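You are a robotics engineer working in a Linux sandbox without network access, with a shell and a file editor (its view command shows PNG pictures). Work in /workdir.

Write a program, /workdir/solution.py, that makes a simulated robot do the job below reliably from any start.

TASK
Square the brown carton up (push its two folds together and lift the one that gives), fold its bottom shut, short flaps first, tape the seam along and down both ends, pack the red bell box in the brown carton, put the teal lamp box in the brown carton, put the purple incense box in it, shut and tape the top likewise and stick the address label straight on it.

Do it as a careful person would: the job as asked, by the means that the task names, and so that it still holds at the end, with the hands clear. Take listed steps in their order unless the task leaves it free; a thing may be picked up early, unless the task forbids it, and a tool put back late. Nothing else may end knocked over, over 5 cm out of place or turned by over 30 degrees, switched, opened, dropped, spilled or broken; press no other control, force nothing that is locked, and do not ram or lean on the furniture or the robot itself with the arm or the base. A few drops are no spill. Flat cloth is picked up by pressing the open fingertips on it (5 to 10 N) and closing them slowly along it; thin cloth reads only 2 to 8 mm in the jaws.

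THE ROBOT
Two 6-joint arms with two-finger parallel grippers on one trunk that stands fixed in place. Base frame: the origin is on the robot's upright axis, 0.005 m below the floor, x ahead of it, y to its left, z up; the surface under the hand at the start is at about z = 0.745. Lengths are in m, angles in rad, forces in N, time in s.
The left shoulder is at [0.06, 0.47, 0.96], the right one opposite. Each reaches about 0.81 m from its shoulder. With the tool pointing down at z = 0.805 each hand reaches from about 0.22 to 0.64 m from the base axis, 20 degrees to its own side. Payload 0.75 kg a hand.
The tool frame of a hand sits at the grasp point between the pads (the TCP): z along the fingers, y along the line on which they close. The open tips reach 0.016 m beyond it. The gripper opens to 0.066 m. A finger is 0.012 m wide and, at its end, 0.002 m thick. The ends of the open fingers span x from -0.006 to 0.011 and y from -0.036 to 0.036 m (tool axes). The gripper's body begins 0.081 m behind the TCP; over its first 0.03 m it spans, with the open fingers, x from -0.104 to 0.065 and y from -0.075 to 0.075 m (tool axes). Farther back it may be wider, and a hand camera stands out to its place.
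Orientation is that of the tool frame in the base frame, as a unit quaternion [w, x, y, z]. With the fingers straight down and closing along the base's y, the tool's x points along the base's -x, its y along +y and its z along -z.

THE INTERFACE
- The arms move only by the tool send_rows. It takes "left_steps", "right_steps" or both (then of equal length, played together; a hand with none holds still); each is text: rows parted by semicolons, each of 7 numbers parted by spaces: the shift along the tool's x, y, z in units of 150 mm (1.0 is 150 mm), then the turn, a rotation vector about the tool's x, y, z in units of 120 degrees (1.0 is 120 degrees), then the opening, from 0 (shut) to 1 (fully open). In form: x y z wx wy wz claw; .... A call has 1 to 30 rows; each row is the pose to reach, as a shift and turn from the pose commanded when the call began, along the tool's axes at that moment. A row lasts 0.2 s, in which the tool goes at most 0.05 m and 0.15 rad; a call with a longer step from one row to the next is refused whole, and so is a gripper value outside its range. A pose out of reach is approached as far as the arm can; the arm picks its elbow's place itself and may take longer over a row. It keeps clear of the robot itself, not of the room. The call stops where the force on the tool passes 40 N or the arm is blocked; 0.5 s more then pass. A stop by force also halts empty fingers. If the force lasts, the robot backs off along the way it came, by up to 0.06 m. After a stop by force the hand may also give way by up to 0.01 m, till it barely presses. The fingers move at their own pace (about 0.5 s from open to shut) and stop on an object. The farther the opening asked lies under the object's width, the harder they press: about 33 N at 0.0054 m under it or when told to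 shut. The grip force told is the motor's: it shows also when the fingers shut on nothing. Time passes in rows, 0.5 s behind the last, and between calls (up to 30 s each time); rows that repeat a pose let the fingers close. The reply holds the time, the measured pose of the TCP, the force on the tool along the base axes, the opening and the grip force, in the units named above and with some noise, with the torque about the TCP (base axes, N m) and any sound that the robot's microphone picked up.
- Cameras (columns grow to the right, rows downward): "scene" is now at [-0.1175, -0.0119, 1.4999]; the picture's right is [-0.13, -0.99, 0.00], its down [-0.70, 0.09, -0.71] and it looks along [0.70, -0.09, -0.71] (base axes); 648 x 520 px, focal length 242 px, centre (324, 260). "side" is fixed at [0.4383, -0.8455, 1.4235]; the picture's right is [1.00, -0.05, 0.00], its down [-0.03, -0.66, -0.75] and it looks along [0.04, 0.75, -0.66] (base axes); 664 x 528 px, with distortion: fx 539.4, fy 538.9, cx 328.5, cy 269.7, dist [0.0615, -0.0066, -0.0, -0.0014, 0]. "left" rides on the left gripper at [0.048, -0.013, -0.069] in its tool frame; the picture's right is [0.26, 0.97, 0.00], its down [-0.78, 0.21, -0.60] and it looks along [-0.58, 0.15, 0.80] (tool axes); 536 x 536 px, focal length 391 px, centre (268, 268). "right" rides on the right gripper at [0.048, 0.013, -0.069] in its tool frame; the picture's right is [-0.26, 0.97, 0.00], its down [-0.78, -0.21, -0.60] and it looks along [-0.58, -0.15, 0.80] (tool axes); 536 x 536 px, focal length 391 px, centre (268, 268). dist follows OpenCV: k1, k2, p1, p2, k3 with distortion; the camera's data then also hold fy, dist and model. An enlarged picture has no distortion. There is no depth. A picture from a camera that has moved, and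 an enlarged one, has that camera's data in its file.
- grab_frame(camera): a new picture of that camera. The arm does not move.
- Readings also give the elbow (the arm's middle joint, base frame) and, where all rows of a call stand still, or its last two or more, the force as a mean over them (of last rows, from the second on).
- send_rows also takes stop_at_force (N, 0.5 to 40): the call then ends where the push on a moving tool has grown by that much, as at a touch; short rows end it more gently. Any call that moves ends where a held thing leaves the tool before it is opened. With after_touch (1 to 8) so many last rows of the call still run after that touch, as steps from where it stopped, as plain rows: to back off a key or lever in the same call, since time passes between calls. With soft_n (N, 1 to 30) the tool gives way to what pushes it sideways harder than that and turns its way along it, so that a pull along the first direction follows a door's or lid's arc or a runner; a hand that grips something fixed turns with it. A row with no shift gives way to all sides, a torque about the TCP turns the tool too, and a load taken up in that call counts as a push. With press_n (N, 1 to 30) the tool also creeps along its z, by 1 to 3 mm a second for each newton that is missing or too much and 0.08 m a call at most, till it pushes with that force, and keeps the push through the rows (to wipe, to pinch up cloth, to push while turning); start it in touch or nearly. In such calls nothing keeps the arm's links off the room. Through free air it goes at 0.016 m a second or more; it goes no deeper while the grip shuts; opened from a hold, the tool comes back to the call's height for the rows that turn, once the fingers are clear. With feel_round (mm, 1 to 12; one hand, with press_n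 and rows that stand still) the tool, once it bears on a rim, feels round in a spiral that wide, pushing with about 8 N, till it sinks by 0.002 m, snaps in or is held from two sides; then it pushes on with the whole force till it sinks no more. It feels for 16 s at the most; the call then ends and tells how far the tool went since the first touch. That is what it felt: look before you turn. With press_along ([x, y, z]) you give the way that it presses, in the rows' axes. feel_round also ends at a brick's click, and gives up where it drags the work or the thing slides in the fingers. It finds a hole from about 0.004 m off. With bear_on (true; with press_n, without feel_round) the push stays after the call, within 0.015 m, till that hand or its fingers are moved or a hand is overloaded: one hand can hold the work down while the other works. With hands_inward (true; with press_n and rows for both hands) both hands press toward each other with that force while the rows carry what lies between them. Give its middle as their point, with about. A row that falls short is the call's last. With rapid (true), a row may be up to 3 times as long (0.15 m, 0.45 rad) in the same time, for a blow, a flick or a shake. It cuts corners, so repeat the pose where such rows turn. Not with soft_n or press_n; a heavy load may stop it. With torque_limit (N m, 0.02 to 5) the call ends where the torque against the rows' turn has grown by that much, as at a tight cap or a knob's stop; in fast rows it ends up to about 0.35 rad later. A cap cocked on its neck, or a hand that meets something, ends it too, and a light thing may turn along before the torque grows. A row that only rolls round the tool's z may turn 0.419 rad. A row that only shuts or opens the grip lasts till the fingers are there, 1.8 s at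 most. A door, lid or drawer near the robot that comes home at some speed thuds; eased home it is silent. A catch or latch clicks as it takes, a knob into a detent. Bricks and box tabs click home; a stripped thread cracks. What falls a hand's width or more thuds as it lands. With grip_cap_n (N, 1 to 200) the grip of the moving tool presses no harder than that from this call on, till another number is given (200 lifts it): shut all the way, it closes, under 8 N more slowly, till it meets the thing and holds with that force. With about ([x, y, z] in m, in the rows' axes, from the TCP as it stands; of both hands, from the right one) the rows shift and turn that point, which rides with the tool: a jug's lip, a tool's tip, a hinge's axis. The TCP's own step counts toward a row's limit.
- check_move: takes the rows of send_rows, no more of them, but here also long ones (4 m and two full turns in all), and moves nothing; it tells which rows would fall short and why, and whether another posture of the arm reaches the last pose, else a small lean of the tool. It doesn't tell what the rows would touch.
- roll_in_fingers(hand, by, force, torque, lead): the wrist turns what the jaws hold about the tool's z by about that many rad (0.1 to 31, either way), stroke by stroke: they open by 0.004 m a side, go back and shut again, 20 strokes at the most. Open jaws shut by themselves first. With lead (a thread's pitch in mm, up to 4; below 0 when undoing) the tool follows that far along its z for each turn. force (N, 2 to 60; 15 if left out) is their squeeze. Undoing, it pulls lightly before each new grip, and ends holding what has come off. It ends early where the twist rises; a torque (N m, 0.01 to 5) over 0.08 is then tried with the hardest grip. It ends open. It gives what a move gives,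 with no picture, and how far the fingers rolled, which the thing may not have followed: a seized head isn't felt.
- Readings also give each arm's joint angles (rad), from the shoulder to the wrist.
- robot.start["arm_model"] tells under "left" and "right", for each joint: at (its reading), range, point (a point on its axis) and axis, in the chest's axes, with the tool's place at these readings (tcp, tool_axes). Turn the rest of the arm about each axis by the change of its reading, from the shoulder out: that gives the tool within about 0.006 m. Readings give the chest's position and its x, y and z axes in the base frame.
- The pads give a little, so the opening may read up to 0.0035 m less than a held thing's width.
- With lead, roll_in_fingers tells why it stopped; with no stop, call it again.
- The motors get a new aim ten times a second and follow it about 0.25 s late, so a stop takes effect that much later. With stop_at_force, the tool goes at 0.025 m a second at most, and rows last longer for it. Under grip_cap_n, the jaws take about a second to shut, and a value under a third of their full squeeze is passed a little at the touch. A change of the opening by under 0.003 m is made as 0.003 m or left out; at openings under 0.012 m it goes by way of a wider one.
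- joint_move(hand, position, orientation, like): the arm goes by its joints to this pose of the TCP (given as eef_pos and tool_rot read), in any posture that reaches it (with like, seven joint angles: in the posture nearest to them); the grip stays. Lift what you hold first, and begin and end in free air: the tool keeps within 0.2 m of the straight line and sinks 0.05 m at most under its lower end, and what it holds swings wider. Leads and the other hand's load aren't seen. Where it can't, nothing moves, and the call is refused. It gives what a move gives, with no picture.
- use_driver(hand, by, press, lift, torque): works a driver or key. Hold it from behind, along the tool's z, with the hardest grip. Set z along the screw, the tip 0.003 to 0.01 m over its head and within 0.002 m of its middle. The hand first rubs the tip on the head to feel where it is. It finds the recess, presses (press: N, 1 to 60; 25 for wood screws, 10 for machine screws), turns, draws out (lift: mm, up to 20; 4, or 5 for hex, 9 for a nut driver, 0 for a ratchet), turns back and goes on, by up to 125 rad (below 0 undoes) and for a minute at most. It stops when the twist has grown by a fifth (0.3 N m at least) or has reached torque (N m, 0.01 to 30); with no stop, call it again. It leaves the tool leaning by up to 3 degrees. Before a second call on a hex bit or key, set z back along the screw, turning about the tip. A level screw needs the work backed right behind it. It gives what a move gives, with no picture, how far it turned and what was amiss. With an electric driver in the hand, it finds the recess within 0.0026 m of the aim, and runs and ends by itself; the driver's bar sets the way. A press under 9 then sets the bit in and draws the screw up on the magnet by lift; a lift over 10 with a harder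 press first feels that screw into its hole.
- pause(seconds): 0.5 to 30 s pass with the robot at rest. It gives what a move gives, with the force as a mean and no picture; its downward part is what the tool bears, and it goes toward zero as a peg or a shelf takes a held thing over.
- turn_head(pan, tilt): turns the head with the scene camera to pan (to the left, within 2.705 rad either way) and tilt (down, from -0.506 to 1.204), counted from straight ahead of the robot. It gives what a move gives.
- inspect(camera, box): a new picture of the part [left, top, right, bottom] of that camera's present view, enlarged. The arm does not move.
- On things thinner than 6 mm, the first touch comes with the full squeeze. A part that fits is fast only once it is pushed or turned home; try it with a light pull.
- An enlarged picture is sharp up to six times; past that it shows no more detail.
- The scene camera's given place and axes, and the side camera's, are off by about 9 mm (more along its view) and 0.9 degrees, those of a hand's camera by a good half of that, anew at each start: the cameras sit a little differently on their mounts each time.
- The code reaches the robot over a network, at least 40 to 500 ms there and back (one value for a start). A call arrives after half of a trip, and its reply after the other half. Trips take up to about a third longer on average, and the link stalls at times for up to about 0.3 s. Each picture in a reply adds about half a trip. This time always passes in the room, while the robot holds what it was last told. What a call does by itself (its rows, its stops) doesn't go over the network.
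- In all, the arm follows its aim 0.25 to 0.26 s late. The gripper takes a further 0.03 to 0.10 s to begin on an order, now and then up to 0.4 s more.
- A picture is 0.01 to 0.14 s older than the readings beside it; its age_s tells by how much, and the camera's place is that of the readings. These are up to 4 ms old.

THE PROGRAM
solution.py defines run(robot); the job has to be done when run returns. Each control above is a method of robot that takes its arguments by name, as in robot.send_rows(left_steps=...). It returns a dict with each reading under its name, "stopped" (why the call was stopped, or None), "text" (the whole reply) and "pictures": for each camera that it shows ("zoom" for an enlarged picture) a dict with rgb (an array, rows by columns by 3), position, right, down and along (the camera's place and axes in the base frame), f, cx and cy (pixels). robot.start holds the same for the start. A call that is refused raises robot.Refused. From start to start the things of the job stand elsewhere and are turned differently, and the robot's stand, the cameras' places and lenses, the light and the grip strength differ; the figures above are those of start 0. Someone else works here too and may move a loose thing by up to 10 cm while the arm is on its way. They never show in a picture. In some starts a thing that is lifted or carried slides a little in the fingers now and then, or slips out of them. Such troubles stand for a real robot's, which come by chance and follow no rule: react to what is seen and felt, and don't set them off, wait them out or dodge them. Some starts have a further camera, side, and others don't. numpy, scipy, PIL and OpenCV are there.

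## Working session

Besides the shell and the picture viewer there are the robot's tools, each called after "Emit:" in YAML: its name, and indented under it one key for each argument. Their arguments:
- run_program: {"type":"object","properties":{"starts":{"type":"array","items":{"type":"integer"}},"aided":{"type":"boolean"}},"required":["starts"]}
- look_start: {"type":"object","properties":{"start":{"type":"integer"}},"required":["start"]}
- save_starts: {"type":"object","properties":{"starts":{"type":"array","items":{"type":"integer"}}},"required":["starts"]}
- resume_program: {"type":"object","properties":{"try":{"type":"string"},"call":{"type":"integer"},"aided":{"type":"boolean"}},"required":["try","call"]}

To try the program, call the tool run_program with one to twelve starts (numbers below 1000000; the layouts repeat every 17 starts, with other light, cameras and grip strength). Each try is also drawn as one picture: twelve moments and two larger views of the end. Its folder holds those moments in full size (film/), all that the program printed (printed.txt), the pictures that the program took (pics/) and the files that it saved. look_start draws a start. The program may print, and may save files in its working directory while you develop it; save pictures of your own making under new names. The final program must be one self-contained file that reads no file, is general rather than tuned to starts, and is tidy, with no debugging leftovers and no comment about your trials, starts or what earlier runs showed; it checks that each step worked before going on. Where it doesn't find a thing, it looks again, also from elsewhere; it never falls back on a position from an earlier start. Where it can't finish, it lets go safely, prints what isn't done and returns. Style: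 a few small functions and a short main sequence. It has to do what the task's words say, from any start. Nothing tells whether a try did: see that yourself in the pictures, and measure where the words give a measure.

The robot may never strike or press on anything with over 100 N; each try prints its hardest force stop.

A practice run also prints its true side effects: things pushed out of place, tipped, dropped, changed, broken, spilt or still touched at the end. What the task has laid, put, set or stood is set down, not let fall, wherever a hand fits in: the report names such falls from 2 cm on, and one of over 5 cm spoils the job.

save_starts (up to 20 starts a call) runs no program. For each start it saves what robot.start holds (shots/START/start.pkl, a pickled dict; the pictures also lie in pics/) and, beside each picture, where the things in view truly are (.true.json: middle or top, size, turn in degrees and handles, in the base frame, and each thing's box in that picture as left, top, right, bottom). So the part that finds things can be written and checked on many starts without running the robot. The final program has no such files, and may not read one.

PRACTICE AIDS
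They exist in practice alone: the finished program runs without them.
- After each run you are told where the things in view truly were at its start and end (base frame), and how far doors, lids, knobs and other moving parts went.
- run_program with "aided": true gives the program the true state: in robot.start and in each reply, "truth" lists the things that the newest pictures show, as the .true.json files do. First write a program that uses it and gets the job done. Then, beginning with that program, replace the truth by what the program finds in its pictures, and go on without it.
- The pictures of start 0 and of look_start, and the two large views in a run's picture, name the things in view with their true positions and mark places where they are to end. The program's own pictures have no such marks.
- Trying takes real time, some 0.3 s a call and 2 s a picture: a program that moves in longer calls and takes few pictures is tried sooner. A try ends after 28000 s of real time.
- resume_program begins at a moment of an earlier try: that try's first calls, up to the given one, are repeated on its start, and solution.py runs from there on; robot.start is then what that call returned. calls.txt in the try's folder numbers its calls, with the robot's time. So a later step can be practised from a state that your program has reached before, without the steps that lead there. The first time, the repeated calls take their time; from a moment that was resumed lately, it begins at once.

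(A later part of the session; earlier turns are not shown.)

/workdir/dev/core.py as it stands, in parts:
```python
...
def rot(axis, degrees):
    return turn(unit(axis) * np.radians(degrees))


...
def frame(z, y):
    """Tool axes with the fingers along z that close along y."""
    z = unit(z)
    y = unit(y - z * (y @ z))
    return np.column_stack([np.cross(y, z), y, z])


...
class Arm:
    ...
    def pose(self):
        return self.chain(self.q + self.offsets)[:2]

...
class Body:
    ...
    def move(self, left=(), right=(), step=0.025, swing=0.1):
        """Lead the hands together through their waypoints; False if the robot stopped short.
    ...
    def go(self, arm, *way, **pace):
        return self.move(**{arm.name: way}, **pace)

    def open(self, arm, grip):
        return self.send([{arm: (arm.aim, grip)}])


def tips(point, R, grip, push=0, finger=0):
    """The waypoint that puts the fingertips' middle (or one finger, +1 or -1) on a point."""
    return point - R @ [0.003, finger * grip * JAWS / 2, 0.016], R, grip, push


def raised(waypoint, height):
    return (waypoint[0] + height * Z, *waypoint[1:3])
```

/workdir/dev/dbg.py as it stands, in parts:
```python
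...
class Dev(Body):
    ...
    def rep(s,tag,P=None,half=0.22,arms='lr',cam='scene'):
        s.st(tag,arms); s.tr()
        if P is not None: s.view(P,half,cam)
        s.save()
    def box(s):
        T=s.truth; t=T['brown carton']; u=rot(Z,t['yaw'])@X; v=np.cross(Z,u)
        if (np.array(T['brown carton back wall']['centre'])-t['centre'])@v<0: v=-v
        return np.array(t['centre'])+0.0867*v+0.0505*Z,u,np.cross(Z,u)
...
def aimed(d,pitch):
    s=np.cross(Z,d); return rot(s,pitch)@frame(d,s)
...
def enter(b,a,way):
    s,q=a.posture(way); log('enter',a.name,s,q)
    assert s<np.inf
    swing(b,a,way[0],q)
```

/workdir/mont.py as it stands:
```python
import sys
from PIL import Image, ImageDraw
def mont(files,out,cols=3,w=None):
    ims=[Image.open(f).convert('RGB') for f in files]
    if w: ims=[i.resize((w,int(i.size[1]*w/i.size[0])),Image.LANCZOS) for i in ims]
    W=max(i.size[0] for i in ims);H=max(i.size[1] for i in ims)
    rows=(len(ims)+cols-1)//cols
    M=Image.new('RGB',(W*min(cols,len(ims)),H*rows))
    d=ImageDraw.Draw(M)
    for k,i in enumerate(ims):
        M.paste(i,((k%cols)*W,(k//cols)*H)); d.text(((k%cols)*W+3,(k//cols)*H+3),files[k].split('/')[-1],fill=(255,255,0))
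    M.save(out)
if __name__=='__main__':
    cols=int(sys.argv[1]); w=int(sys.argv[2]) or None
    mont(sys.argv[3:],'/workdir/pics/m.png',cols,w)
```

```bash
cd /workdir; cat dev/core.py; cat dev/dbg.py; cat dev/dry.py; cat solution.py; cat show.sh
```

```text
import numpy as np
import cv2
from scipy.optimize import least_squares
from scipy.spatial.transform import Rotation

X, Y, Z = np.eye(3)


class Failed(Exception):
    """A step of the job could not be done."""


# ---------------------------------------------------------------- geometry

def unit(v):
    return np.asarray(v, float) / np.linalg.norm(v)


def turn(vector):
    return Rotation.from_rotvec(vector).as_matrix()


def rot(axis, degrees):
    return turn(unit(axis) * np.radians(degrees))


def rotvec(R):
    return Rotation.from_matrix(R).as_rotvec()


def frame(z, y):
    """Tool axes with the fingers along z that close along y."""
    z = unit(z)
    y = unit(y - z * (y @ z))
    return np.column_stack([np.cross(y, z), y, z])


def between(a, b, step, swing):
    """Poses from a (left out) to b, at most step metres and swing radians apart."""
    spin = rotvec(a[1].T @ b[1])
    n = int(np.ceil(max(np.linalg.norm(b[0] - a[0]) / step, np.linalg.norm(spin) / swing, 1e-6)))
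    return [(a[0] + k / n * (b[0] - a[0]), a[1] @ turn(k / n * spin)) for k in range(1, n + 1)]


# ---------------------------------------------------------------- arms

UPPER, FORE, HAND = np.array([0.06, 0, 0.3]), 0.3, 0.1997
TOOL = np.array([[0, 0, 1], [0, 1, 0], [-1, 0, 0.0]])
LOWEST = np.array([-3.054, -1.815, 0.035, -3.054, -1.832, -3.054])
HIGHEST = np.array([3.054, 1.221, 3.106, 3.054, 2.199, 3.054])
JAWS = 0.066
NEAREST, FARTHEST = 0.14, 0.596
# A joint comes to rest off its command by its sag (linear in the levers of elbow,
# wrist, hand and camera) and by its friction, which grows with that sag.
SAG = np.array([[0, 0, 0, 0], [0.0334, -0.0033, 0.0276, -0.0035], [0, -0.0027, 0.028, -0.0077],
                [0, 0, 0.0728, 0.0118], [0, 0, 0.0233, 0.0118], [0, 0, 0, 0.025]])
BIAS = np.array([0, 0.0078, -0.0025, 0, 0, 0])
FRICTION = np.array([0.0028, 0.0107, 0.0053, 0.0032, 0.0043, 0.0038])
LOAD_FRICTION = np.array([0, 0.593, 0.384, 0, 0, 0])
STIFFNESS = np.array([170, 170, 300, 60, 150, 18.0])


class Arm:
    """One arm: its true pose, and the commands that bring it to a true pose."""

    def __init__(self, name, reply):
        self.name = name
        self.side = 1 if name == "left" else -1
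        self.shoulder = np.array([0.06, 0.47 * self.side, 0.96])
        self.signs = np.array([-self.side, 1, 1, -self.side, 1, -self.side])
        self.offsets = np.zeros(6)
        self.mount = np.zeros(6)
        self.weight = 0.0
        self.grip = min(1.0, reply[name + "_width"] / JAWS)
        self.read(reply)
        self.halt()

    def read(self, reply):
        w, x, y, z = reply[self.name + "_tool_rot"]
        self.told = np.array(reply[self.name + "_eef_pos"]), Rotation.from_quat([x, y, z, w]).as_matrix()
        angles = np.delete(reply[self.name + "_joint angles"], 2) * self.signs
        self.q = self.angles(*self.told, angles)
        self.width = reply[self.name + "_width"]
        self.force = np.array(reply[self.name + "_wrist_force"])

    def halt(self):
        self.aim, self.goal, self.heading = self.told, self.pose, np.zeros(6)
        self.push = np.zeros(3)

    @property
    def pose(self):
        return self.chain(self.q + self.offsets)[:2]

    def chain(self, q):
        """Tool place and axes, and each joint's axis and place, at joint angles q."""
        waist = turn(q[0] * Z)
        elbow = self.shoulder + waist @ turn(q[1] * Y) @ UPPER
        fore = waist @ turn((q[1] + q[2] - np.pi / 2) * Y)
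        wrist = elbow + FORE * fore[:, 0]
        rolled = fore @ turn(q[3] * X)
        hand = rolled @ turn(q[4] * Y) @ turn(q[5] * X)
        axes = np.array([Z, waist[:, 1], waist[:, 1], fore[:, 0], rolled[:, 1], hand[:, 0]])
        places = np.array([self.shoulder, self.shoulder, elbow, wrist, wrist, wrist])
        return wrist + HAND * hand[:, 0], hand @ TOOL, axes, places

    def reach(self, p, R):
        return np.linalg.norm(p - HAND * R[:, 2] - self.shoulder)

    def angles(self, p, R, near):
        """The joint angles of a tool pose, in the wrist posture closest to near."""
        wrist = p - HAND * R[:, 2] - self.shoulder
        upper, bend = np.linalg.norm(UPPER), np.arctan2(UPPER[0], UPPER[2])
        far = min(np.linalg.norm(wrist), upper + FORE - 1e-6)
        waist = np.arctan2(wrist[1], wrist[0])
        lift = np.arctan2(np.hypot(*wrist[:2]), wrist[2]) - bend
        lift -= np.arccos((upper ** 2 + far ** 2 - FORE ** 2) / (2 * upper * far))
        elbow = np.pi + bend - np.arccos((upper ** 2 + FORE ** 2 - far ** 2) / (2 * upper * FORE))
        M = (turn(waist * Z) @ turn((lift + elbow - np.pi / 2) * Y)).T @ R @ TOOL.T
        one = np.array([np.arctan2(M[1, 0], -M[2, 0]), np.arccos(np.clip(M[0, 0], -1, 1)),
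                        np.arctan2(M[0, 1], M[0, 2])])
        other = one * [1, -1, 1] - np.pi * np.sign(one) * [1, 0, 1]
        return np.r_[waist, lift, elbow, min(one, other, key=lambda w: np.abs(w - near[3:]).sum())]

    def strain(self, way, near):
        """How ill the waypoints suit the arm from a wrist posture on (inf: out of reach), and its first angles."""
        poses = [way[0][:2]] + [pose for a, b in zip(way, way[1:]) for pose in between(a, b, 0.03, 0.15)]
        angles = [self.angles(*poses[0], near)]
        for pose in poses:
            angles.append(self.angles(*pose, angles[-1]))
        motors = np.array(angles) - self.offsets
        room = min((motors - LOWEST).min(), (HIGHEST - motors).min())
        if room < 0.05 or not all(NEAREST < self.reach(*pose) < FARTHEST for pose in poses):
            return np.inf, angles[0]
        return np.abs(angles[0] - self.q)[3:].max() + 10 * max(0, 0.2 - room), angles[0]

    def posture(self, way):
        """The least strain of the waypoints in either wrist posture, and the angles to begin with."""
        q = self.angles(*way[0][:2], self.q)
        flipped = q * [1, 1, 1, 1, -1, 1] - np.pi * np.sign(q) * [0, 0, 0, 1, 0, 1]
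        return min(self.strain(way, q), self.strain(way, flipped), key=lambda found: found[0])

    def command(self, q, push):
        """The pose to ask for so that the true joints reach q and the tool pushes with push."""
        p, R, axes, places = self.chain(q)
        spots = np.array([places[2], places[3], places[3] + 0.1 * R[:, 2]])
        arms = np.concatenate([spots[None] - places[:, None], np.tile(-0.1 * R[:, 0], (6, 1, 1))], axis=1)
        sag = (SAG * np.cross(arms, axes[:, None])[..., 2]).sum(axis=1)
        effort = np.cross(axes, p - places) @ (push + self.weight * Z) / STIFFNESS
        friction = FRICTION + LOAD_FRICTION * np.abs(sag)
        return self.chain(q - self.offsets - sag - BIAS + effort + self.heading * friction)[:2]

    def commands(self, path):
        """The commands for a path of (true pose, opening, push)."""
        q = self.angles(*self.goal, self.q)
        out = []
        for pose, grip, push in path:
            before, q = q, self.angles(*pose, q)
            motors = q - self.offsets
            if not NEAREST < self.reach(*pose) < FARTHEST or (motors < LOWEST).any() or (motors > HIGHEST).any():
                raise Failed(f"the {self.name} hand cannot reach {pose[0].round(3)} {self.reach(*pose):.3f} {motors.round(2)}")
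            self.heading = np.clip(self.heading + (q - before) / 0.002, -1, 1)
            out.append((self.command(q, push), grip))
        return out


class Body:
    """The robot with both arms."""

    def __init__(self, robot):
        self.robot = robot
        self.left, self.right = Arm("left", robot.start), Arm("right", robot.start)

    def call(self, control, **arguments):
        reply = getattr(self.robot, control)(**arguments)
        if "left_eef_pos" in reply:
            self.left.read(reply)
            self.right.read(reply)
        return reply

    def jump(self, arm, p, R, near=np.zeros(6)):
        """Go through free air by the joints."""
        first, last = arm.q, arm.angles(p, R, near) - arm.offsets
        pieces = int(np.abs((last - first) * [1.5, 1.5, 1.5, 0.8, 1, 0]).max() / 1.5) + 1
        for q in np.linspace(first, last, pieces + 1)[1:]:
            aim = arm.chain(q)[:2]
            x, y, z, w = Rotation.from_matrix(aim[1]).as_quat().tolist()
            reply = self.call("joint_move", hand=arm.name, position=aim[0].tolist(), orientation=[w, x, y, z],
                              like=np.insert(q * arm.signs, 2, 0).tolist())
            arm.halt()
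            if reply["stopped"]:
                raise Failed(f"the {arm.name} arm met something on its way")
            arm.aim = aim

    def begin(self, arm, way):
        """Go to the first waypoint, in a posture from which the arm can follow the others."""
        strain, q = arm.posture(way)
        if strain == np.inf:
            raise Failed(f"the {arm.name} hand cannot reach its work")
        self.jump(arm, *way[0][:2], q)

    def move(self, left=(), right=(), step=0.025, swing=0.1):
        """Lead the hands together through their waypoints; False if the robot stopped short.

        A waypoint is (place, axes[, opening[, push]]).
        """
        ways = {arm: way for arm, way in ((self.left, left), (self.right, right)) if way}
        paths = {arm: [(arm.goal, arm.grip, arm.push)] for arm in ways}
        for i in range(max(map(len, ways.values()))):
            ends = {arm: way[min(i, len(way) - 1)] for arm, way in ways.items()}
            n = max(len(between(paths[arm][-1][0], end, step, swing)) for arm, end in ends.items())
            for arm, end in ends.items():
                (p, R), grip, push = paths[arm][-1]
                grip, more = end[2] if len(end) > 2 else grip, (end[3] if len(end) > 3 else 0) - push
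                spin = rotvec(R.T @ end[1])
                paths[arm] += [((p + a * (end[0] - p), R @ turn(a * spin)), grip, push + a * more)
                               for a in np.arange(1, n + 1) / n]
        rows = self.close_rows({arm: arm.commands(path[1:]) for arm, path in paths.items()})
        for first in range(0, len(rows), 30):
            if not self.send(rows[first:first + 30]):
                return False
        for arm, path in paths.items():
            arm.goal, arm.grip, arm.push = path[-1]
        return True

    @staticmethod
    def close_rows(commands):
        """The hands' commands as common rows, none longer than the robot takes."""
        rows, last = [], {arm: arm.aim for arm in commands}
        for aims in zip(*commands.values()):
            aims = dict(zip(commands, aims))
            parts = {arm: between(last[arm], aims[arm][0], 0.048, 0.145) for arm in aims}
            for k in range(max(map(len, parts.values()))):
                rows.append({arm: (part[min(k, len(part) - 1)], aims[arm][1]) for arm, part in parts.items()})
            last = {arm: aims[arm][0] for arm in aims}
        return rows

    def send(self, rows):
        steps = {}
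        for arm in rows[0]:
            p0, R0 = arm.aim
            numbers = [np.r_[R0.T @ (p - p0) / 0.15, np.degrees(rotvec(R0.T @ R)) / 120, grip]
                       for (p, R), grip in (row[arm] for row in rows)]
            steps[arm.name + "_steps"] = ";".join(" ".join(f"{x:.5f}" for x in row) for row in numbers)
        reply = self.call("send_rows", **steps)
        for arm, (aim, grip) in rows[-1].items():
            arm.aim, arm.grip = aim, grip
            if reply["stopped"]:
                arm.halt()
            elif f"{arm.name} hand out of reach" in reply["text"] and f"row {len(rows)}:" in reply["text"]:
                arm.aim = arm.command(arm.q + arm.offsets, np.zeros(3))
        return not reply["stopped"]

    def go(self, arm, *way, **pace):
        return self.move(**{arm.name: way}, **pace)

    def open(self, arm, grip):
        return self.send([{arm: (arm.aim, grip)}])


def tips(point, R, grip, push=0, finger=0):
    """The waypoint that puts the fingertips' middle (or one finger, +1 or -1) on a point."""
    return point - R @ [0.003, finger * grip * JAWS / 2, 0.016], R, grip, push


def raised(waypoint, height):
    return (waypoint[0] + height * Z, *waypoint[1:3])
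"""Practice-only wrapper: logs, truth, saved pictures, resumable state."""
import pickle, json, os, copy
import numpy as np
from core import *
import core
np.set_printoptions(precision=4, suppress=True, linewidth=200)
def log(*a):
    with open('log.txt','a') as f: print(*a,file=f)
OFF0={'left':np.radians([-.06,-.11,-.33,-.38,.57,-4.43]),'right':np.radians([-1.44,-.25,-.01,3.52,1.35,-.77])}
def proj(pic,P):
    d=np.asarray(P,float)-np.array(pic['position']); z=d@np.array(pic['along'])
    return np.stack([pic['cx']+pic['f']*(d@np.array(pic['right']))/z,pic['cy']+pic['f']*(d@np.array(pic['down']))/z],-1)
class Dev(Body):
    def __init__(s,robot,state=None):
        s.n=0; s.truth={}; s.states={}; s.robot=robot
        if state and os.path.exists(f'/workdir/runs/{state[0]}/states.pkl'):
            s.states={k:v for k,v in pickle.load(open(f'/workdir/runs/{state[0]}/states.pkl','rb')).items() if k<=state[1]}
            s.__dict__.update(copy.deepcopy(s.states[state[1]]))
        elif state:
            h=[h for h in pickle.load(open(f'/workdir/runs/{state[0]}/hist.pkl','rb')) if h['n']<=state[1]][-1]
            s.n=state[1]; s.truth=h['truth']; s.left,s.right=Arm('left',h['last']),Arm('right',h['last'])
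            for a in (s.left,s.right): a.offsets=OFF0[a.name]; a.halt(); a.aim=tuple(h['cmd'][a.name][:2]); a.grip=h['cmd'][a.name][2]
        else:
            Body.__init__(s,robot); s.keep(robot.start)
            for a in (s.left,s.right): a.offsets=OFF0[a.name]; a.halt()
    def keep(s,r):
        for t in r.get('truth') or []: s.truth[t['name']]=dict(t,n=s.n)
    def save(s):
        s.states[s.n]=copy.deepcopy({k:v for k,v in s.__dict__.items() if k not in('robot','states')}); pickle.dump(s.states,open('states.pkl','wb'))
    def call(s,control,**k):
        s.save(); s.n+=1
        r=Body.call(s,control,**k); s.keep(r)
        extra=[l for l in r['text'].split('\n') if not l.startswith(('left_','right_','chest','head pan','time_s','left joints allow','right joints allow','taken','stops so far','stopped in')) and 'of its own' not in l]
        if extra or r['stopped']: log(f'[{s.n}] {control}:',r['stopped'],extra)
        for cam,p in (r.get('pictures') or {}).items():
            os.makedirs('p',exist_ok=True); name=f"p/{s.n:03d}_{k.get('camera',cam)}"
            cv2.imwrite(name+'.png',p['rgb'][...,::-1]); json.dump({a:(v.tolist() if hasattr(v,'tolist') else v) for a,v in p.items() if a!='rgb'},open(name+'.json','w'))
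        return r
    def st(s,tag='',arms='lr'):
        o=f'[{s.n}] {tag}'
        for a in (s.left,s.right):
            if a.name[0] in arms: o+=f" | {a.name[0]} {a.pose[0].round(3)} e{((a.pose[0]-a.goal[0])*1000).round().astype(int)} a{np.degrees(np.linalg.norm(rotvec(a.pose[1]@a.goal[1].T))):.1f} F{a.force.round().astype(int)} w{a.width*1000:.1f} r{a.reach(*a.pose):.2f}"
        log(o)
    def tr(s,tag=''):
        o=f'     {tag} '
        for n,t in sorted(s.truth.items()):
            if t['n']<s.n: continue
            if n=='brown carton': o+=f"carton {t['centre']} yaw{t['yaw']} tilt{t['tilt']} "
            elif 'now' in t and (abs(t['now'])>=1) and 'back wall' not in n: o+=''.join(w[0] for w in n.split()[2:])+f"={t['now']:.0f} "
        log(o)
    def view(s,P,half,cam='scene'):
        ref=pickle.load(open('/workdir/shots/0/start.pkl','rb'))['pictures'][cam]
        uv=proj(ref,P); k=ref['f']*half/((np.asarray(P)-ref['position'])@np.array(ref['along']))
        return s.call('inspect',camera=cam,box=[int(x) for x in (max(0,uv[0]-1.25*k),max(0,uv[1]-k),min(2*ref['cx'],uv[0]+1.25*k),min(2*ref['cy']-12,uv[1]+k))])
    def rep(s,tag,P=None,half=0.22,arms='lr',cam='scene'):
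        s.st(tag,arms); s.tr()
        if P is not None: s.view(P,half,cam)
        s.save()
    def box(s):
        T=s.truth; t=T['brown carton']; u=rot(Z,t['yaw'])@X; v=np.cross(Z,u)
        if (np.array(T['brown carton back wall']['centre'])-t['centre'])@v<0: v=-v
        return np.array(t['centre'])+0.0867*v+0.0505*Z,u,np.cross(Z,u)
    def gun(s,tag=''):
        t=s.truth.get('red tape gun')
        if not t: return
        p,R=s.right.pose; h=np.array(t['handles'][0]); c=np.array(t['centre'])
        log(f"     {tag} gun{'' if t['n']==s.n else ' OLD'} h{h} c-h{((c-h)*1000).round()} yaw{t['yaw']} tilt{t['tilt']} foot{t['foot_top_z'][0]} | tool: h{(R.T@(h-p)*1000).round()} c-h{(R.T@(c-h)*1000).round()}")
def aimed(d,pitch):
    s=np.cross(Z,d); return rot(s,pitch)@frame(d,s)
def gunpose(b):
    """gun origin and axes in the right tool frame, from the truth"""
    t=b.truth['red tape gun']; p,R=b.right.pose; h=R.T@(np.array(t['handles'][0])-p); d=R.T@(np.array(t['centre'])-t['handles'][0])
    sy=np.sign(d[1]); d[1]=0; x=unit(d); y=sy*Y
    return h,np.column_stack([x,y,np.cross(x,y)])
ROLLER=np.array([0.234,-0.033,0])
def gunway(G,point,u,t,push=0):
    """roller centre on point, gun y about u, nose swung t degrees toward +u"""
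    x=-Z*np.cos(np.radians(t))+u*np.sin(np.radians(t)); y=u*np.cos(np.radians(t))+Z*np.sin(np.radians(t))
    R=np.column_stack([x,y,np.cross(x,y)])@G[1].T
    return point-R@(G[0]+G[1]@ROLLER),R,0,push
def roller(b,C,u):
    v=np.cross(Z,u); t=b.truth['red tape gun']; h=np.array(t['handles'][0]); d=t['centre']-h; a=np.arctan2(d@u,-d[2])-np.arctan2(17,93)
    x=-Z*np.cos(a)+u*np.sin(a); y=u*np.cos(a)+Z*np.sin(a); q=h+0.234*x-0.033*y-C
    log('      roller',round(q@u,4),round(q@v+2.5*d@v,4),round(q[2],4),'t',np.degrees(a).round(1),'yaw',t['yaw'],'tilt',t['tilt'],'' if t['n']==b.n else 'OLD')
def swing(b,a,w,near=np.zeros(6)):
    q0=a.angles(*a.goal,a.q); q1=a.angles(*w[:2],near)
    return b.go(a,*[a.chain(q)[:2] for q in np.linspace(q0,q1,int(np.abs(q1-q0).max()/0.1)+2)[1:]],step=0.04,swing=0.14)
def enter(b,a,way):
    s,q=a.posture(way); log('enter',a.name,s,q)
    assert s<np.inf
    swing(b,a,way[0],q)
"""Kinematic dry run of solution.py: python3 dev/dry.py [start]"""
import sys,os,shutil,runpy; sys.path.insert(0,'/workdir/dev')
import dbg
from dbg import *
os.makedirs('/tmp/dry',exist_ok=True); os.chdir('/tmp/dry'); open('log.txt','w').close()
def call(s,control,**k):
    s.n+=1; return dict(stopped=None,text='')
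def send(s,rows):
    s.n+=1
    for row in rows:
        for a,(aim,g) in row.items(): a.aim,a.grip=aim,g; a.q=a.angles(*aim,a.q); a.told=aim
    return True
def jump(s,a,p,R,near=np.zeros(6)):
    s.n+=1; a.q=a.angles(p,R,near)-a.offsets; a.told=a.chain(a.q)[:2]; a.halt(); print(s.n,'jump',a.name,a.q.round(2),round(a.reach(p,R),3))
Dev.call,Dev.send,Dev.jump,Dev.save=call,send,jump,lambda s:0
class R: start=pickle.load(open(f'/workdir/shots/{sys.argv[1] if sys.argv[1:] else 0}/start.pkl','rb'))
runpy.run_path('/workdir/solution.py')['run'](R); print('dry ok')
import sys; sys.path.insert(0,'/workdir/dev')
from dbg import *
def run(robot):
    b=Dev(robot,('051_start0',212)); l,r=b.left,b.right
    for pl,pr,f in ((12,-15,10),(12,-15,14),(20,-22,14),(28,-15,14),(12,-30,14),(25,-30,18)):
        C,u,v=b.box(); C[2]=0.861; u=rot(Z,-2.3)@u
        E=C+0.1233*u; F=C-0.1233*u
        RL=aimed(u,pl); RR=rot(u,180)@aimed(-u,pr)
        b.move(left=[tips(F-0.01*u,RL,0),tips(F,RL,0),tips(F,RL,0,f*u)],right=[tips(E+0.01*u,RR,1),tips(E,RR,1),tips(E,RR,1,-f*u)],step=0.005)
        b.move(left=[tips(F+.03*Z,RL,0,f*u)],right=[tips(E+.03*Z,RR,1,-f*u)],step=0.005); b.st(f'lift {pl} {pr} {f}')
        log('      ',[b.truth['brown carton '+n+' wall']['centre'] for n in ('left','right')])
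        b.move(left=[tips(F,RL,0,f*u),tips(F-0.01*u,RL,0)],right=[tips(E,RR,1,-f*u),tips(E+0.01*u,RR,1)],step=0.005)
#!/bin/bash
cd /workdir; d=$(ls -d runs/* | tail -1); cat $d/log.txt | cut -c1-400; rm -f pics/m.png; ls $d/p >/dev/null 2>&1 && python3 mont.py ${1:-3} ${2:-520} $d/p/*.png
```

```bash
cd /workdir
cat runs/030_start0/solution.py | head -60; cat runs/026_start0/solution.py | head -40; python3 - <<'E'
import sys; sys.path.insert(0,'dev')
from dbg import *
s=pickle.load(open('runs/051_start0/states.pkl','rb'))[212]
for n,t in s['truth'].items(): print(n,{k:v for k,v in t.items() if k in('centre','yaw','tilt','now','size','n')})
for a in 'left','right': print(s[a].q.round(2),s[a].pose[0])
E
```

```text
import sys; sys.path.insert(0,'/workdir/dev')
from dbg import *
def run(robot):
    b=Dev(robot,('026_start0',55)); l,r=b.left,b.right
    V=np.array([0.40,-0.15,0.93])
    R=rot(Z,-4)@r.goal[1]; G=np.array([0.46,-0.11,0.745+0.183])
    b.go(r,tips(G+0.01*Z,R,0)); b.go(r,tips(G,R,0),step=0.006)
    b.open(r,0.3); b.go(r,tips(G+0.05*Z-0.04*Y,R,0.3),tips(G+0.115*Z-0.07*Y,rot(X,15)@R,0.3),step=0.012); b.rep('free',V,arms='r')
    T=b.truth
    H={a:np.array(T[f'brown carton {a.name} bottom flap']['pivot']) for a in (l,r)}
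    n={a:unit(np.cross(T[f'brown carton {a.name} bottom flap']['axis'],Z)) for a in (l,r)}; log(H.values(),n.values())
    def way(arm,a,rad,pitch,off=0.004):
        c,s=np.cos(np.radians(a)),np.sin(np.radians(a)); m=n[arm]; side=np.cross(Z,m)
        R=rot(side,pitch)@frame(m,side)
        return tips(H[arm]+rad*(c*Z+s*m)+off*(s*Z-c*m),R,0)
    def both(*k,**kk): b.move(left=[way(l,*x) for x in k],right=[way(r,*x) for x in k],**kk)
    b.jump(l,*way(l,0,0.13,40,0.03)[:2])
    both((0,0.13,40,0.03),(0,0.068,40,0.02)); b.rep('ready',V)
    for k in ((20,.068,45),(45,.066,50),(70,.062,55),(92,.055,60)):
        both(k,step=0.006); b.rep(f'{k}',V if k[0] in(45,92) else None)
    both((70,.062,55),(45,.066,50),(10,0.08,45),step=0.008); b.rep('free',V)
import sys; sys.path.insert(0,'/workdir/dev')
from dbg import *
def run(robot):
    b=Dev(robot,('019_start0',43)); l,r=b.left,b.right
    Rz=rot(Z,6); v=Rz@X; u=-Rz@Y
    B=np.array([0.442,-0.331,0.914]); V=np.array([0.42,-0.25,0.9])
    b.move(left=[(l.goal[0]+0.15*Z,l.goal[1]),(l.goal[0]+0.22*Z+0.25*Y,l.goal[1])],right=[(r.goal[0]+0.05*Z,r.goal[1])])
    a=rot(Z,-20)@v
    R=frame(a,-Z); G=B-0.038*v-0.02*u
    b.jump(r,*tips(G-0.125*a+0.08*Z,R,1)[:2],near=np.array([0,0,0,-1.5,1,0]))
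    b.go(r,tips(G-0.125*a,R,0.5)); b.rep('before',V,arms='r'); log(r.q)
    b.go(r,tips(G-0.025*a,R,0.5),tips(G,frame(v,-Z),0.5),step=0.01); b.rep('in',arms='r'); R=frame(v,-Z)
    b.open(r,0); b.rep('pinch',V,arms='r')
    b.go(r,tips(G+0.04*Z,R,0),step=0.008); b.rep('lift',arms='r')
    b.go(r,tips(G+0.11*Z+0.03*v-0.02*u,rot(u,-30)@R,0),step=0.01,swing=0.05); b.rep('30',V,arms='r')
    b.go(r,tips(G+0.11*Z+0.06*v-0.05*u,rot(u,-60)@R,0),step=0.01,swing=0.05); b.rep('60',arms='r')
    G=np.array([0.46,-0.22,0.745+0.174])
    b.go(r,tips(G+0.06*Z,rot(u,-90)@R,0),step=0.01,swing=0.05); b.rep('90',V,arms='r'); b.view(V,0.3,'side'); log(r.q)
brown carton {'centre': [0.308, -0.228, 0.881], 'size': [0.24, 0.101, 0.004], 'yaw': -56.0, 'tilt': 90, 'n': 212}
red bell box {'centre': [0.431, 0.189, 0.794], 'size': [0.05, 0.05, 0.075], 'yaw': -82.0, 'tilt': 0, 'n': 212}
brown carton inside {'size': [0.228, 0.158], 'yaw': -56.0, 'n': 212}
teal lamp box {'centre': [0.445, 0.09, 0.787], 'size': [0.052, 0.052, 0.06], 'yaw': -82.0, 'tilt': 0, 'n': 212}
purple incense box {'centre': [0.522, 0.152, 0.775], 'size': [0.13, 0.042, 0.036], 'yaw': -82.0, 'tilt': 0, 'n': 212}
address label {'centre': [0.3, 0.12, 0.832], 'size': [0.076, 0.114, 0.0], 'yaw': -82.0, 'tilt': 0, 'n': 212}
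label feeder {'centre': [0.325, 0.124, 0.794], 'size': [0.12, 0.118, 0.075], 'yaw': -82.0, 'tilt': 0, 'n': 212}
order board {'centre': [0.394, 0.133, 0.751], 'size': [0.2, 0.32, 0.012], 'yaw': -82.0, 'tilt': 0, 'n': 59}
brown carton back bottom flap {'centre': [0.42, -0.16, 0.932], 'now': 90.3, 'n': 212}
brown carton front bottom flap {'centre': [0.344, -0.204, 0.932], 'now': 90.1, 'n': 212}
brown carton back wall {'centre': [0.455, -0.135, 0.881], 'now': 92.2, 'n': 212}
brown carton left bottom flap {'centre': [0.336, -0.117, 0.928], 'now': 90.0, 'n': 212}
brown carton left wall {'centre': [0.313, -0.081, 0.881], 'now': 87.8, 'n': 212}
brown carton right bottom flap {'centre': [0.428, -0.246, 0.924], 'now': 95.7, 'n': 212}
brown carton right wall {'centre': [0.451, -0.282, 0.881], 'now': 87.8, 'n': 212}
brown carton left top flap {'centre': [0.314, -0.082, 0.791], 'now': 1.3, 'n': 212}
brown carton front top flap {'centre': [0.31, -0.227, 0.787], 'now': 2.0, 'n': 211}
brown carton back top flap {'centre': [0.455, -0.135, 0.787], 'now': -0.1, 'n': 209}
brown carton right top flap {'centre': [0.451, -0.282, 0.791], 'now': -0.0, 'n': 212}
red tape gun {'centre': [0.463, -0.56, 0.786], 'size': [0.307, 0.125, 0.058], 'yaw': 9.0, 'tilt': 0, 'n': 203}
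tape gun board {'centre': [0.49, -0.55, 0.751], 'size': [0.17, 0.32, 0.012], 'yaw': -82.0, 'tilt': 0, 'n': 202}
[-1.23  0.54  1.93 -0.5  -0.5   0.42] [ 0.2938 -0.0509  0.8693]
[0.07 0.74 1.4  0.72 1.6  0.82] [ 0.4664 -0.3107  0.867 ]
```

```bash
cd /workdir; cat > solution.py <<'E'
import sys; sys.path.insert(0,'/workdir/dev')
from dbg import *
def run(robot):
    b=Dev(robot,('051_start0',208)); l,r=b.left,b.right; T=0.745
    C,u,v=b.box(); C[2]=T+0.136; V=np.array([0.42,-0.19,0.88])
    def hands(P,u,roll,gap,f):
        return tips(P-(0.1233+gap)*u,aimed(u,10),0,f*u),tips(P+(0.1233+gap)*u,rot(u,roll)@aimed(-u,10),1,-f*u)
    def both(ws,**k): return b.move(left=[w[0] for w in ws],right=[w[1] for w in ws],**k)
    P=C-0.05*v
    D=np.array([0.45,-0.2,0]); ws=[hands(P+0.1*Z,u,0,0.03,0),hands(P,u,0,0.02,0),hands(P,u,0,0,0),hands(P,u,0,0,11)]
    for a in np.linspace(0,1,7):
        th=np.radians(90*a); h=0.136*np.cos(th)+0.138*np.sin(th)+0.015; Q=P+a*(D-P); Q[2]=T+h; uu=rot(Z,-19*a)@u
        ws.append(hands(Q,uu,-90*a,0,11))
    Q=Q-0.016*Z; ws+=[hands(Q,uu,-90,0,11),hands(Q,uu,-90,0.02,0),hands(Q+0.12*Z,uu,-90,0.03,0)]
    b.open(l,0); b.open(r,1)
    enter(b,l,[w[0] for w in ws]); enter(b,r,[w[1] for w in ws])
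    both(ws[:2]); both(ws[2:4],step=0.005); b.rep('clamp')
    both(ws[4:8],step=0.008,swing=0.06); b.rep('45',V)
    both(ws[8:11],step=0.008,swing=0.06); b.rep('90')
    both(ws[11:13],step=0.004); b.rep('down',V); both(ws[13:])
    b.go(l,raised(l.goal+(0,),0.08))
    u=uu; v=np.cross(Z,u); B=D+(T+0.1747)*Z
    a=rot(Z,-20)@v; R=frame(a,-Z); G=B-0.038*v; R1=frame(v,-Z)
    E=np.array([0.40,-0.19,T+0.09]); u2=rot(Z,-60)@X; v2=np.cross(Z,u2); E=E+0.0865*v2; R2=frame(-Z,-v2)
    way=[tips(G-0.125*a+0.08*Z,R,0.5),tips(G-0.125*a,R,0.5),tips(G-0.025*a,R,0.5),tips(G,R1,0.5),tips(G+0.04*Z,R1,0),tips((G+E)/2+0.11*Z,rot(u,-45)@R1,0),tips(E+0.05*Z,R2,0),tips(E,R2,0),tips(E+0.11*Z-0.03*v2,rot(u2,15)@R2,0.3)]
    b.open(r,0.5); enter(b,r,way); b.go(r,way[1]); b.go(r,*way[2:4],step=0.01); b.rep('in'); b.open(r,0); b.rep('pinch',V)
    b.go(r,*way[4:7],step=0.01,swing=0.05); b.rep('up',V); b.go(r,way[7],step=0.005); b.rep('set'); b.open(r,0.3); b.go(r,way[8],step=0.012); b.rep('free',V)
E
python3 dev/dry.py; cat /tmp/dry/log.txt | grep enter
```

```text
dry ok
enter left 1.1579482845613458 [-1.3753  0.3475  1.954  -0.6751 -0.6568  0.4923]
enter right 3.1211794373734794 [-0.0832  0.6205  1.4654  1.036   2.0388 -2.2778]
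enter right 2.7940247406953462 [ 1.5225  0.1956  2.3189 -1.5392  1.5937  0.9441]
```

```bash
cd /workdir; sed -i 's/T+0.09\])/T+0.10])/' solution.py; python3 dev/dry.py
```

```text
dry ok
```

Emit:
resume_program:
  try: "051_start0"
  call: 208
  aided: true

```text
start 0: the program ran to its end; ended at 569 s after 26 calls; force stops 1, the hardest at 40 N; side effects: none; picture: runs/054_start0/film.png
truly, at the start (base frame, m): brown carton middle [0.411, -0.132, 0.747], turned -82.0 degrees; red bell box middle [0.431, 0.189, 0.794], turned -82.0 degrees; brown carton inside top [0.367, -0.138, 0.833], turned -82.0 degrees; teal lamp box middle [0.445, 0.09, 0.787], turned -82.0 degrees; purple incense box middle [0.522, 0.151, 0.775], turned -82.0 degrees; address label middle [0.3, 0.12, 0.832], turned -82.0 degrees; label feeder middle [0.325, 0.124, 0.794], turned -82.0 degrees; order board middle [0.394, 0.133, 0.751], turned -82.0 degrees; brown carton back bottom flap middle [0.342, -0.313, 0.756], turned to 0.0 degrees (shut 90.0, open 0.0); brown carton front bottom flap middle [0.318, -0.145, 0.747], turned to 0.0 degrees (shut 90.0, open 0.0); brown carton back wall middle [0.435, -0.3, 0.756], turned to 178.0 degrees (shut 90.0, open 0.0); brown carton left bottom flap middle [0.317, -0.11, 0.753], turned to 0.0 degrees (shut 90.0, open 0.0); brown carton left wall middle [0.406, -0.097, 0.753], turned to 2.0 degrees (shut 90.0, open 0.0); brown carton right bottom flap middle [0.351, -0.348, 0.75], turned to -0.0 degrees (shut 90.0, open 0.0); brown carton right wall middle [0.44, -0.335, 0.75], turned to 2.0 degrees (shut 90.0, open 0.0); brown carton left top flap middle [0.495, -0.085, 0.753], turned to 0.0 degrees (shut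 90.0, open 0.0)
truly, at the end (base frame, m): brown carton middle [0.505, 0.018, 0.874], turned -34.0 degrees; red bell box middle [0.431, 0.189, 0.794], turned -82.0 degrees; brown carton inside top [0.458, -0.029, 0.803], turned -34.0 degrees; teal lamp box middle [0.445, 0.09, 0.787], turned -82.0 degrees; purple incense box middle [0.522, 0.152, 0.775], turned -82.0 degrees; address label middle [0.3, 0.12, 0.832], turned -82.0 degrees; brown carton back top flap middle [0.405, -0.148, 0.9], turned to 1.4 degrees (shut 90.0, open 0.0); brown carton right top flap middle [0.551, -0.149, 0.905], turned to 0.6 degrees (shut 90.0, open 0.0); brown carton front top flap middle [0.482, -0.036, 0.936], turned to 47.6 degrees (shut 90.0, open 0.0); brown carton left top flap middle [0.353, -0.014, 0.948], turned to -1.2 degrees (shut 90.0, open 0.0); brown carton back wall middle [0.41, -0.113, 0.813], turned to 92.2 degrees (shut 90.0, open 0.0); brown carton right wall middle [0.557, -0.115, 0.822], turned to 87.8 degrees (shut 90.0, open 0.0); brown carton back bottom flap middle [0.438, -0.062, 0.781], turned to 90.2 degrees (shut 90.0, open 0.0); brown carton right bottom flap middle [0.523, -0.075, 0.787], turned to 91.9 degrees (shut 90.0, open 0.0); brown carton left wall middle [0.359, 0.02, 0.865], turned to 87.8 degrees (shut 90.0, open 0.0); brown carton front bottom flap middle [0.483, 0.006, 0.812], turned to 90.0 degrees (shut 90.0, open 0.0)
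truly, parts that move: brown carton back bottom flap turns from 90 (shut) to 0 (open) degrees: 0 at the start, 0 to 90.3 on the way, 90.2 at the end; brown carton front bottom flap turns from 90 (shut) to 0 (open) degrees: 0 at the start, 0 to 90.2 on the way, 90 at the end; brown carton back wall turns from 90 (shut) to 0 (open) degrees: 178 at the start, 92.2 to 178 on the way, 92.2 at the end; brown carton left bottom flap turns from 90 (shut) to 0 (open) degrees: 0 at the start, 0 to 90 on the way, 89.9 at the end; brown carton left wall turns from 90 (shut) to 0 (open) degrees: 2 at the start, 2 to 87.8 on the way, 87.8 at the end; brown carton right bottom flap turns from 90 (shut) to 0 (open) degrees: -0 at the start, -0 to 95.7 on the way, 91.9 at the end; brown carton right wall turns from 90 (shut) to 0 (open) degrees: 2 at the start, 2 to 87.8 on the way, 87.8 at the end; brown carton left top flap turns from 90 (shut) to 0 (open) degrees: 0 at the start, -2.3 to 1.4 on the way, -1.2 at the end
```

```bash
cd /workdir; ./show.sh 3 480
```

```text
enter left 1.167120391579999 [-1.3753  0.3475  1.954  -0.6751 -0.6568  0.4923]
enter right 3.119324046341712 [-0.0832  0.6205  1.4654  1.036   2.0388 -2.2778]
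[214] clamp | l [ 0.258 -0.094  0.888] e[-3 -1  2] a0.5 F[-10  21   6] w0.0 r0.41 | r [ 0.419 -0.321  0.888] e[3 1 1] a0.9 F[21 -8 -6] w65.9 r0.47
      carton [0.309, -0.229, 0.882] yaw-54.0 tilt90 bbf=90 fbf=90 ftf=2 lbf=90 ltf=1 lw=88 rbf=96 rw=88 
[215] 45 | l [ 0.335 -0.078  0.963] e[-1 -1  4] a0.4 F[-10  16  -4] w0.0 r0.42 | r [ 0.455 -0.329  0.955] e[ 0 -1 -2] a0.5 F[-8 -9  1] w65.9 r0.50
      carton [0.37, -0.217, 0.981] yaw-64.0 tilt136 bbf=90 fbf=90 ftf=2 lbf=90 ltf=1 lw=88 rbf=95 rw=88 
[217] 90 | l [ 0.413 -0.066  0.904] e[-1  0  1] a0.2 F[-13  21   5] w0.0 r0.46 | r [ 0.491 -0.333  0.895] e[-1 -1 -3] a0.1 F[-10 -11   5] w65.9 r0.52
      carton [0.449, -0.201, 0.936] yaw-73.0 tilt178 bbf=90 fbf=90 ftf=2 lbf=90 ltf=1 lw=88 rbf=94 rw=88 
[218] down | l [ 0.409 -0.047  0.888] e[0 0 1] a0.4 F[  9 -11  -8] w0.0 r0.44 | r [ 0.497 -0.351  0.882] e[1 0 0] a0.2 F[-15   3   5] w65.9 r0.53
      carton [0.447, -0.197, 0.92] yaw-73.0 tilt180 bbf=90 fbf=90 ftf=2 lbf=90 ltf=1 lw=88 rbf=94 rw=88 
enter right 2.782102273443163 [ 1.5225  0.1956  2.3189 -1.5392  1.5937  0.9441]
[223] send_rows: stopped in row 18 (right hand): the force on the tool passed its limit at 40 N (the readings are from after the stop); the commanded pose is now the measured one []
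[225] in | l [ 0.406 -0.036  1.089] e[0 1 2] a0.5 F[-2  2 -1] w0.0 r0.46 | r [ 0.399 -0.209  0.931] e[ 2  2 11] a2.6 F[ 2  8 -8] w32.9 r0.26
      carton [0.421, -0.124, 0.95] yaw-31.0 tilt160 bbf=90 btf=5 fbf=90 ftf=25 lbf=90 ltf=-2 lw=88 rbf=94 rtf=-1 rw=88 
[226] pinch | l [ 0.406 -0.036  1.089] e[0 1 2] a0.5 F[-2  1 -1] w0.0 r0.46 | r [ 0.4  -0.21  0.93] e[ 3  1 10] a1.8 F[ 3  5 -4] w0.0 r0.26
      carton [0.426, -0.122, 0.959] yaw-34.0 tilt161 bbf=90 btf=3 fbf=90 ftf=18 lbf=90 ltf=-1 lw=88 rbf=94 rtf=-1 rw=88 
[229] up | l [ 0.408 -0.036  1.089] e[1 2 1] a0.4 F[-1  1 -1] w0.0 r0.46 | r [ 0.476 -0.14   0.925] e[ 2  5 14] a2.1 F[-15  -9   0] w0.0 r0.55
      carton [0.471, -0.005, 0.899] yaw-37.0 tilt128 bbf=90 btf=1 fbf=90 ftf=73 lbf=90 ltf=-1 lw=88 rbf=92 rtf=-1 rw=88 
[231] set | l [ 0.408 -0.036  1.089] e[1 2 1] a0.4 F[-1  1  0] w0.0 r0.46 | r [ 0.486 -0.136  0.899] e[12  8 38] a5.3 F[12 11 29] w0.0 r0.54
      carton [0.482, -0.002, 0.895] yaw-40.0 tilt127 bbf=90 btf=1 fbf=90 ftf=91 lbf=90 ltf=-1 lw=88 rbf=92 rw=88 
[233] free | l [ 0.408 -0.036  1.089] e[1 2 1] a0.4 F[0 1 0] w0.0 r0.46 | r [ 0.446 -0.162  0.978] e[ 3 -1  8] a1.2 F[12 11  1] w20.0 r0.49
      carton [0.505, 0.018, 0.874] yaw-34.0 tilt110 bbf=90 btf=1 fbf=90 ftf=48 lbf=90 ltf=-1 lw=88 rbf=92 rw=88 
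```

View /workdir/pics/m.png

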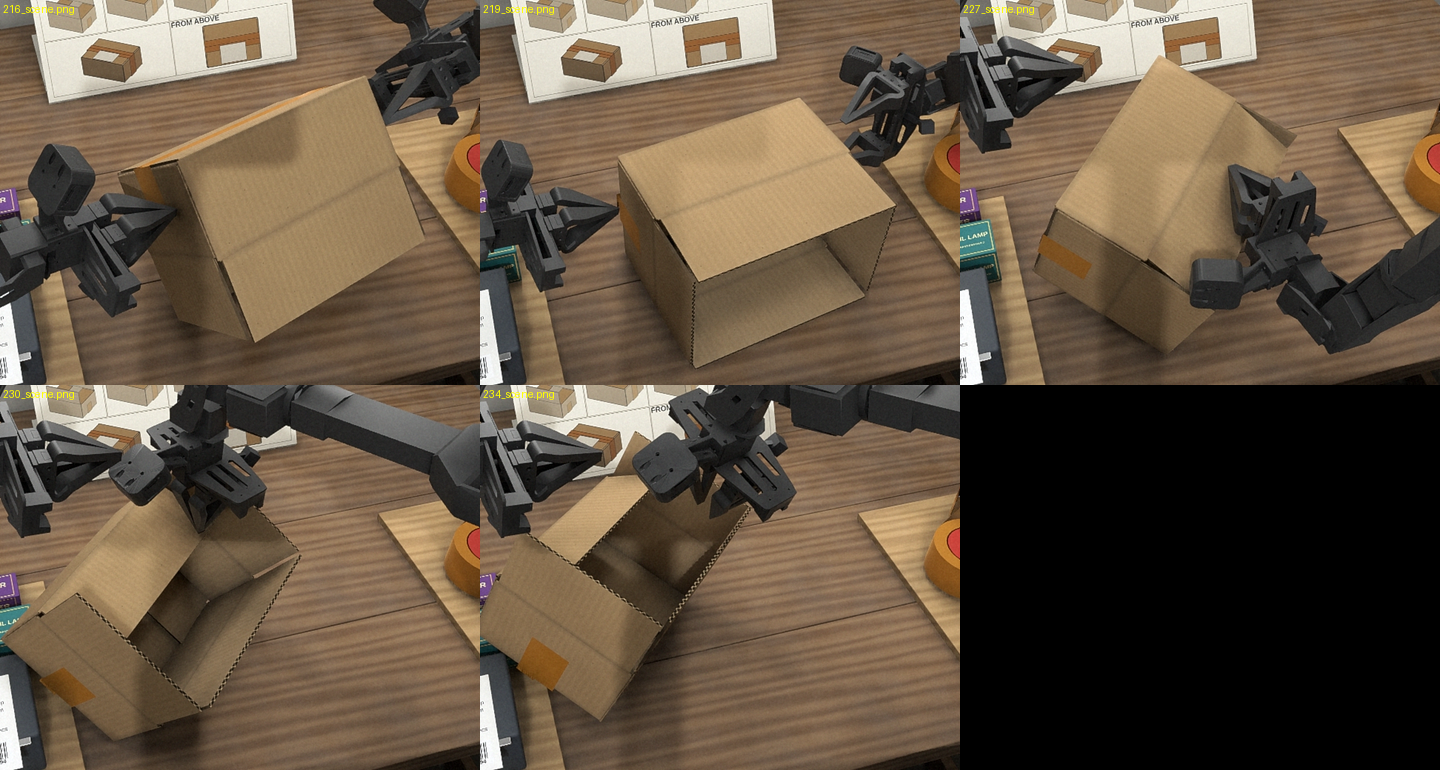

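```bash
cd /workdir
cat dev/kin.py | tail -40; cat runs/054_start0/calls.txt | tail -16 | cut -c1-100; cat runs/050_start0/solution.py; cat runs/048_start0/solution.py
```

```text
            for y in (.006*t,.002+.024*t):
                f+=[[x,k*(y+.033*g),.016-.058*t] for k in (1,-1)]
    f+=[[x,k*(.026+.033*g),z] for x in (-.02,.025) for k in (1,-1) for z in (-.055,-.07)]
    parts['fing']=np.array(f)
    return parts
def boxdist(P,c,R,half):
    d=np.abs((P-c)@R)-half
    return np.linalg.norm(np.maximum(d,0),axis=-1)+np.minimum(d.max(-1),0)
def obstacles(T):
    ob={}
    for n in ('red bell box','teal lamp box','purple incense box','label feeder','order board','tape gun board'):
        if n in T: ob[n.split()[-2] if 'box' in n or 'board' in n else 'feeder']=(np.array(T[n]['centre']),rot(Z,T[n]['yaw']),np.array(T[n]['size'])/2)
    if 'red tape gun' in T:
        t=T['red tape gun']; R=rot(Z,t['yaw']); ob['roll']=(np.array(t['centre'])+R@[0.03,0.005,0],R,np.array([.05,.057,.029]))
    return ob
def clear(h,pose,ob,zt,lim=0.01):
    p,R,g=pose; out=[]
    for k,P in handpts(h,g).items():
        W=p+P@R.T
        if k!='fing' and W[:,2].min()-zt<lim: out.append(f'{k}-table {1000*(W[:,2].min()-zt):.0f}')
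        for n,b in ob.items():
            d=boxdist(W,*b).min()
            if d<lim: out.append(f'{k}-{n} {1000*d:.0f}')
    return f'reach {reach(h,p,R):.3f} '+' '.join(out)
if __name__=='__main__':
    import glob
    for f in sorted(glob.glob('/workdir/runs/*/hist.pkl'))[:5]:
        H=pickle.load(open(f,'rb'))[-1]['last']
        for h in SH:
            p,R=fk(h,q6(H,h)); print(h,p-H[h+'_eef_pos'],Rot.from_matrix(R.T@q2R(H[h+'_tool_rot'])).magnitude(),ik(h,p,R,q6(H,h))-q6(H,h))
def check(b,h,poses):
    """log the worst reach / joint-limit trouble along poses"""
    q=q6(b.last,h); bad=[]
    for i,t in enumerate(poses):
        s=ik(h,t[0],t[1],q)
        if s is None: bad.append(f'{i}:far{reach(h,t[0],t[1]):.3f}'); continue
        u=s*SG[h]
        if (u<LO).any() or (u>HI).any(): bad.append(f'{i}:lim{u.round(2)}')
        q=s
    return bad
219 531.6 s inspect
220 533.6 s send_rows
221 535.2 s send_rows
222 536.3 s send_rows
223 540.6 s send_rows
224 546.9 s send_rows
225 550.6 s send_rows
226 551.8 s send_rows
227 552.0 s inspect
228 558.8 s send_rows
229 561.2 s send_rows
230 561.4 s inspect
231 564.4 s send_rows
232 565.5 s send_rows
233 568.3 s send_rows
234 568.5 s inspect
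import sys; sys.path.insert(0,'/workdir/dev')
from dbg import *
def run(robot):
    b=Dev(robot,('048_start0',184)); l,r=b.left,b.right
    C=np.array([0.3935,-0.1555,0.934]); u=rot(Z,-45)@X; v=np.cross(Z,u)
    x=unit([93,0,-16]); G=(np.array([-.029,-.003,.010]),np.column_stack([x,-Y,np.cross(x,-Y)])); V=C
    E=C+0.1233*u; F=C-0.1233*u; rr=0.0125
    W=lambda p,t,push=0:gunway(G,p,u,t,push)
    def rep(tag,cam='scene'):
        b.rep(tag); roller(b,C,u); b.view(V,0.2,cam)
    def step(w):
        b.go(r,w,step=0.005); roller(b,C,u)
    step(W(F-0.018*u+0.002*Z,78))
    for z in np.arange(-0.002,-0.051,-0.006): step(W(F-(rr-0.002)*u+z*Z,78,7*u))
    rep('down')
    b.go(r,W(F-0.04*u-0.06*Z,45),W(F-0.1*u-0.04*Z,20),W(F-0.1*u+0.05*Z,0),W(E+0.1*u+0.06*Z,0),step=0.015); rep('cut')
    b.save()
import sys; sys.path.insert(0,'/workdir/dev')
from dbg import *
def run(robot):
    b=Dev(robot,('046_start0',136)); l,r=b.left,b.right
    C=np.array([0.3935,-0.1555,0.934]); u=rot(Z,-45)@X; v=np.cross(Z,u)
    w=tips(C+0.25*u+0.25*Z,aimed(v,-10),0)
    q0=r.angles(*r.goal,r.q); q1=r.angles(*w[:2],np.zeros(6))
    b.go(r,*[r.chain(q)[:2] for q in np.linspace(q0,q1,28)[1:]],step=0.04,swing=0.14); log(r.q,q1)
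    b.rep('up'); b.gun()
    V=C+0.2*u+0.1*Z
    b.call('send_rows',right_steps='0 0 0 0 0 0 0;'*9+'0 0 0 0 0 0 0',grip_cap_n=8); b.rep('loose'); b.gun()
    b.call('send_rows',right_steps='0 0 0 0 0 0 0;'*4+'0 0 0 0 0 0 0',grip_cap_n=200); b.rep('tight'); b.gun()
    b.call('grab_frame',camera='right')
    G=gunpose(b); V=C
    if not hasattr(robot,'send_rows'): x=rot(Y,10)@X; G=(-0.025*x,np.column_stack([x,-Y,np.cross(x,-Y)]))
    E=C+0.1233*u; F=C-0.1233*u; rr=0.0125
    W=lambda p,t,push=0:gunway(G,p,u,t,push)
    def rep(tag,cam='side'):
        b.rep(tag); roller(b,C,u); b.view(V,0.2,cam)
    def step(w):
        b.go(r,w,step=0.005); roller(b,C,u)
    b.go(r,W(E+0.08*u+0.03*Z,0),W(E+0.04*u-0.055*Z,-58),step=0.015)
    for z in np.arange(-0.055,0.021,0.008): step(W(E+rr*u+z*Z,-58,-5*u))
    b.go(r,W(E+0.005*u+0.022*Z,-10),W(E-0.005*u+0.02*Z,-10),step=0.01)
    for x in np.arange(0.118,0.0,-0.009): step(W(C+rr*Z+x*u,-8,-9*Z))
    rep('half')
    R=aimed(rot(Z,-85)@X,30); H=C-0.06*u+0.068*v
    b.go(l,raised(l.goal,0.04),tips(H+0.04*Z,R,1)); b.open(l,0); b.go(l,tips(H+0.004*Z,R,0,-12*Z),step=0.008); rep('side hold')
    for x in np.arange(-0.01,-0.121,-0.011): step(W(C+rr*Z+x*u,-8,-9*Z))
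    rep('end')
    b.go(r,W(F+0.018*Z,0),W(F+0.018*Z-0.01*u,30),W(F+0.008*Z-0.02*u,58),step=0.01); rep('turned')
    for z in np.arange(-0.0,-0.061,-0.01): step(W(F-rr*u+z*Z,58,5*u))
    rep('down')
    b.go(r,W(F-0.04*u-0.06*Z,45),W(F-0.1*u-0.04*Z,20),W(F-0.1*u+0.05*Z,0),step=0.01); rep('cut')
    b.view(V,0.2); b.save()
```

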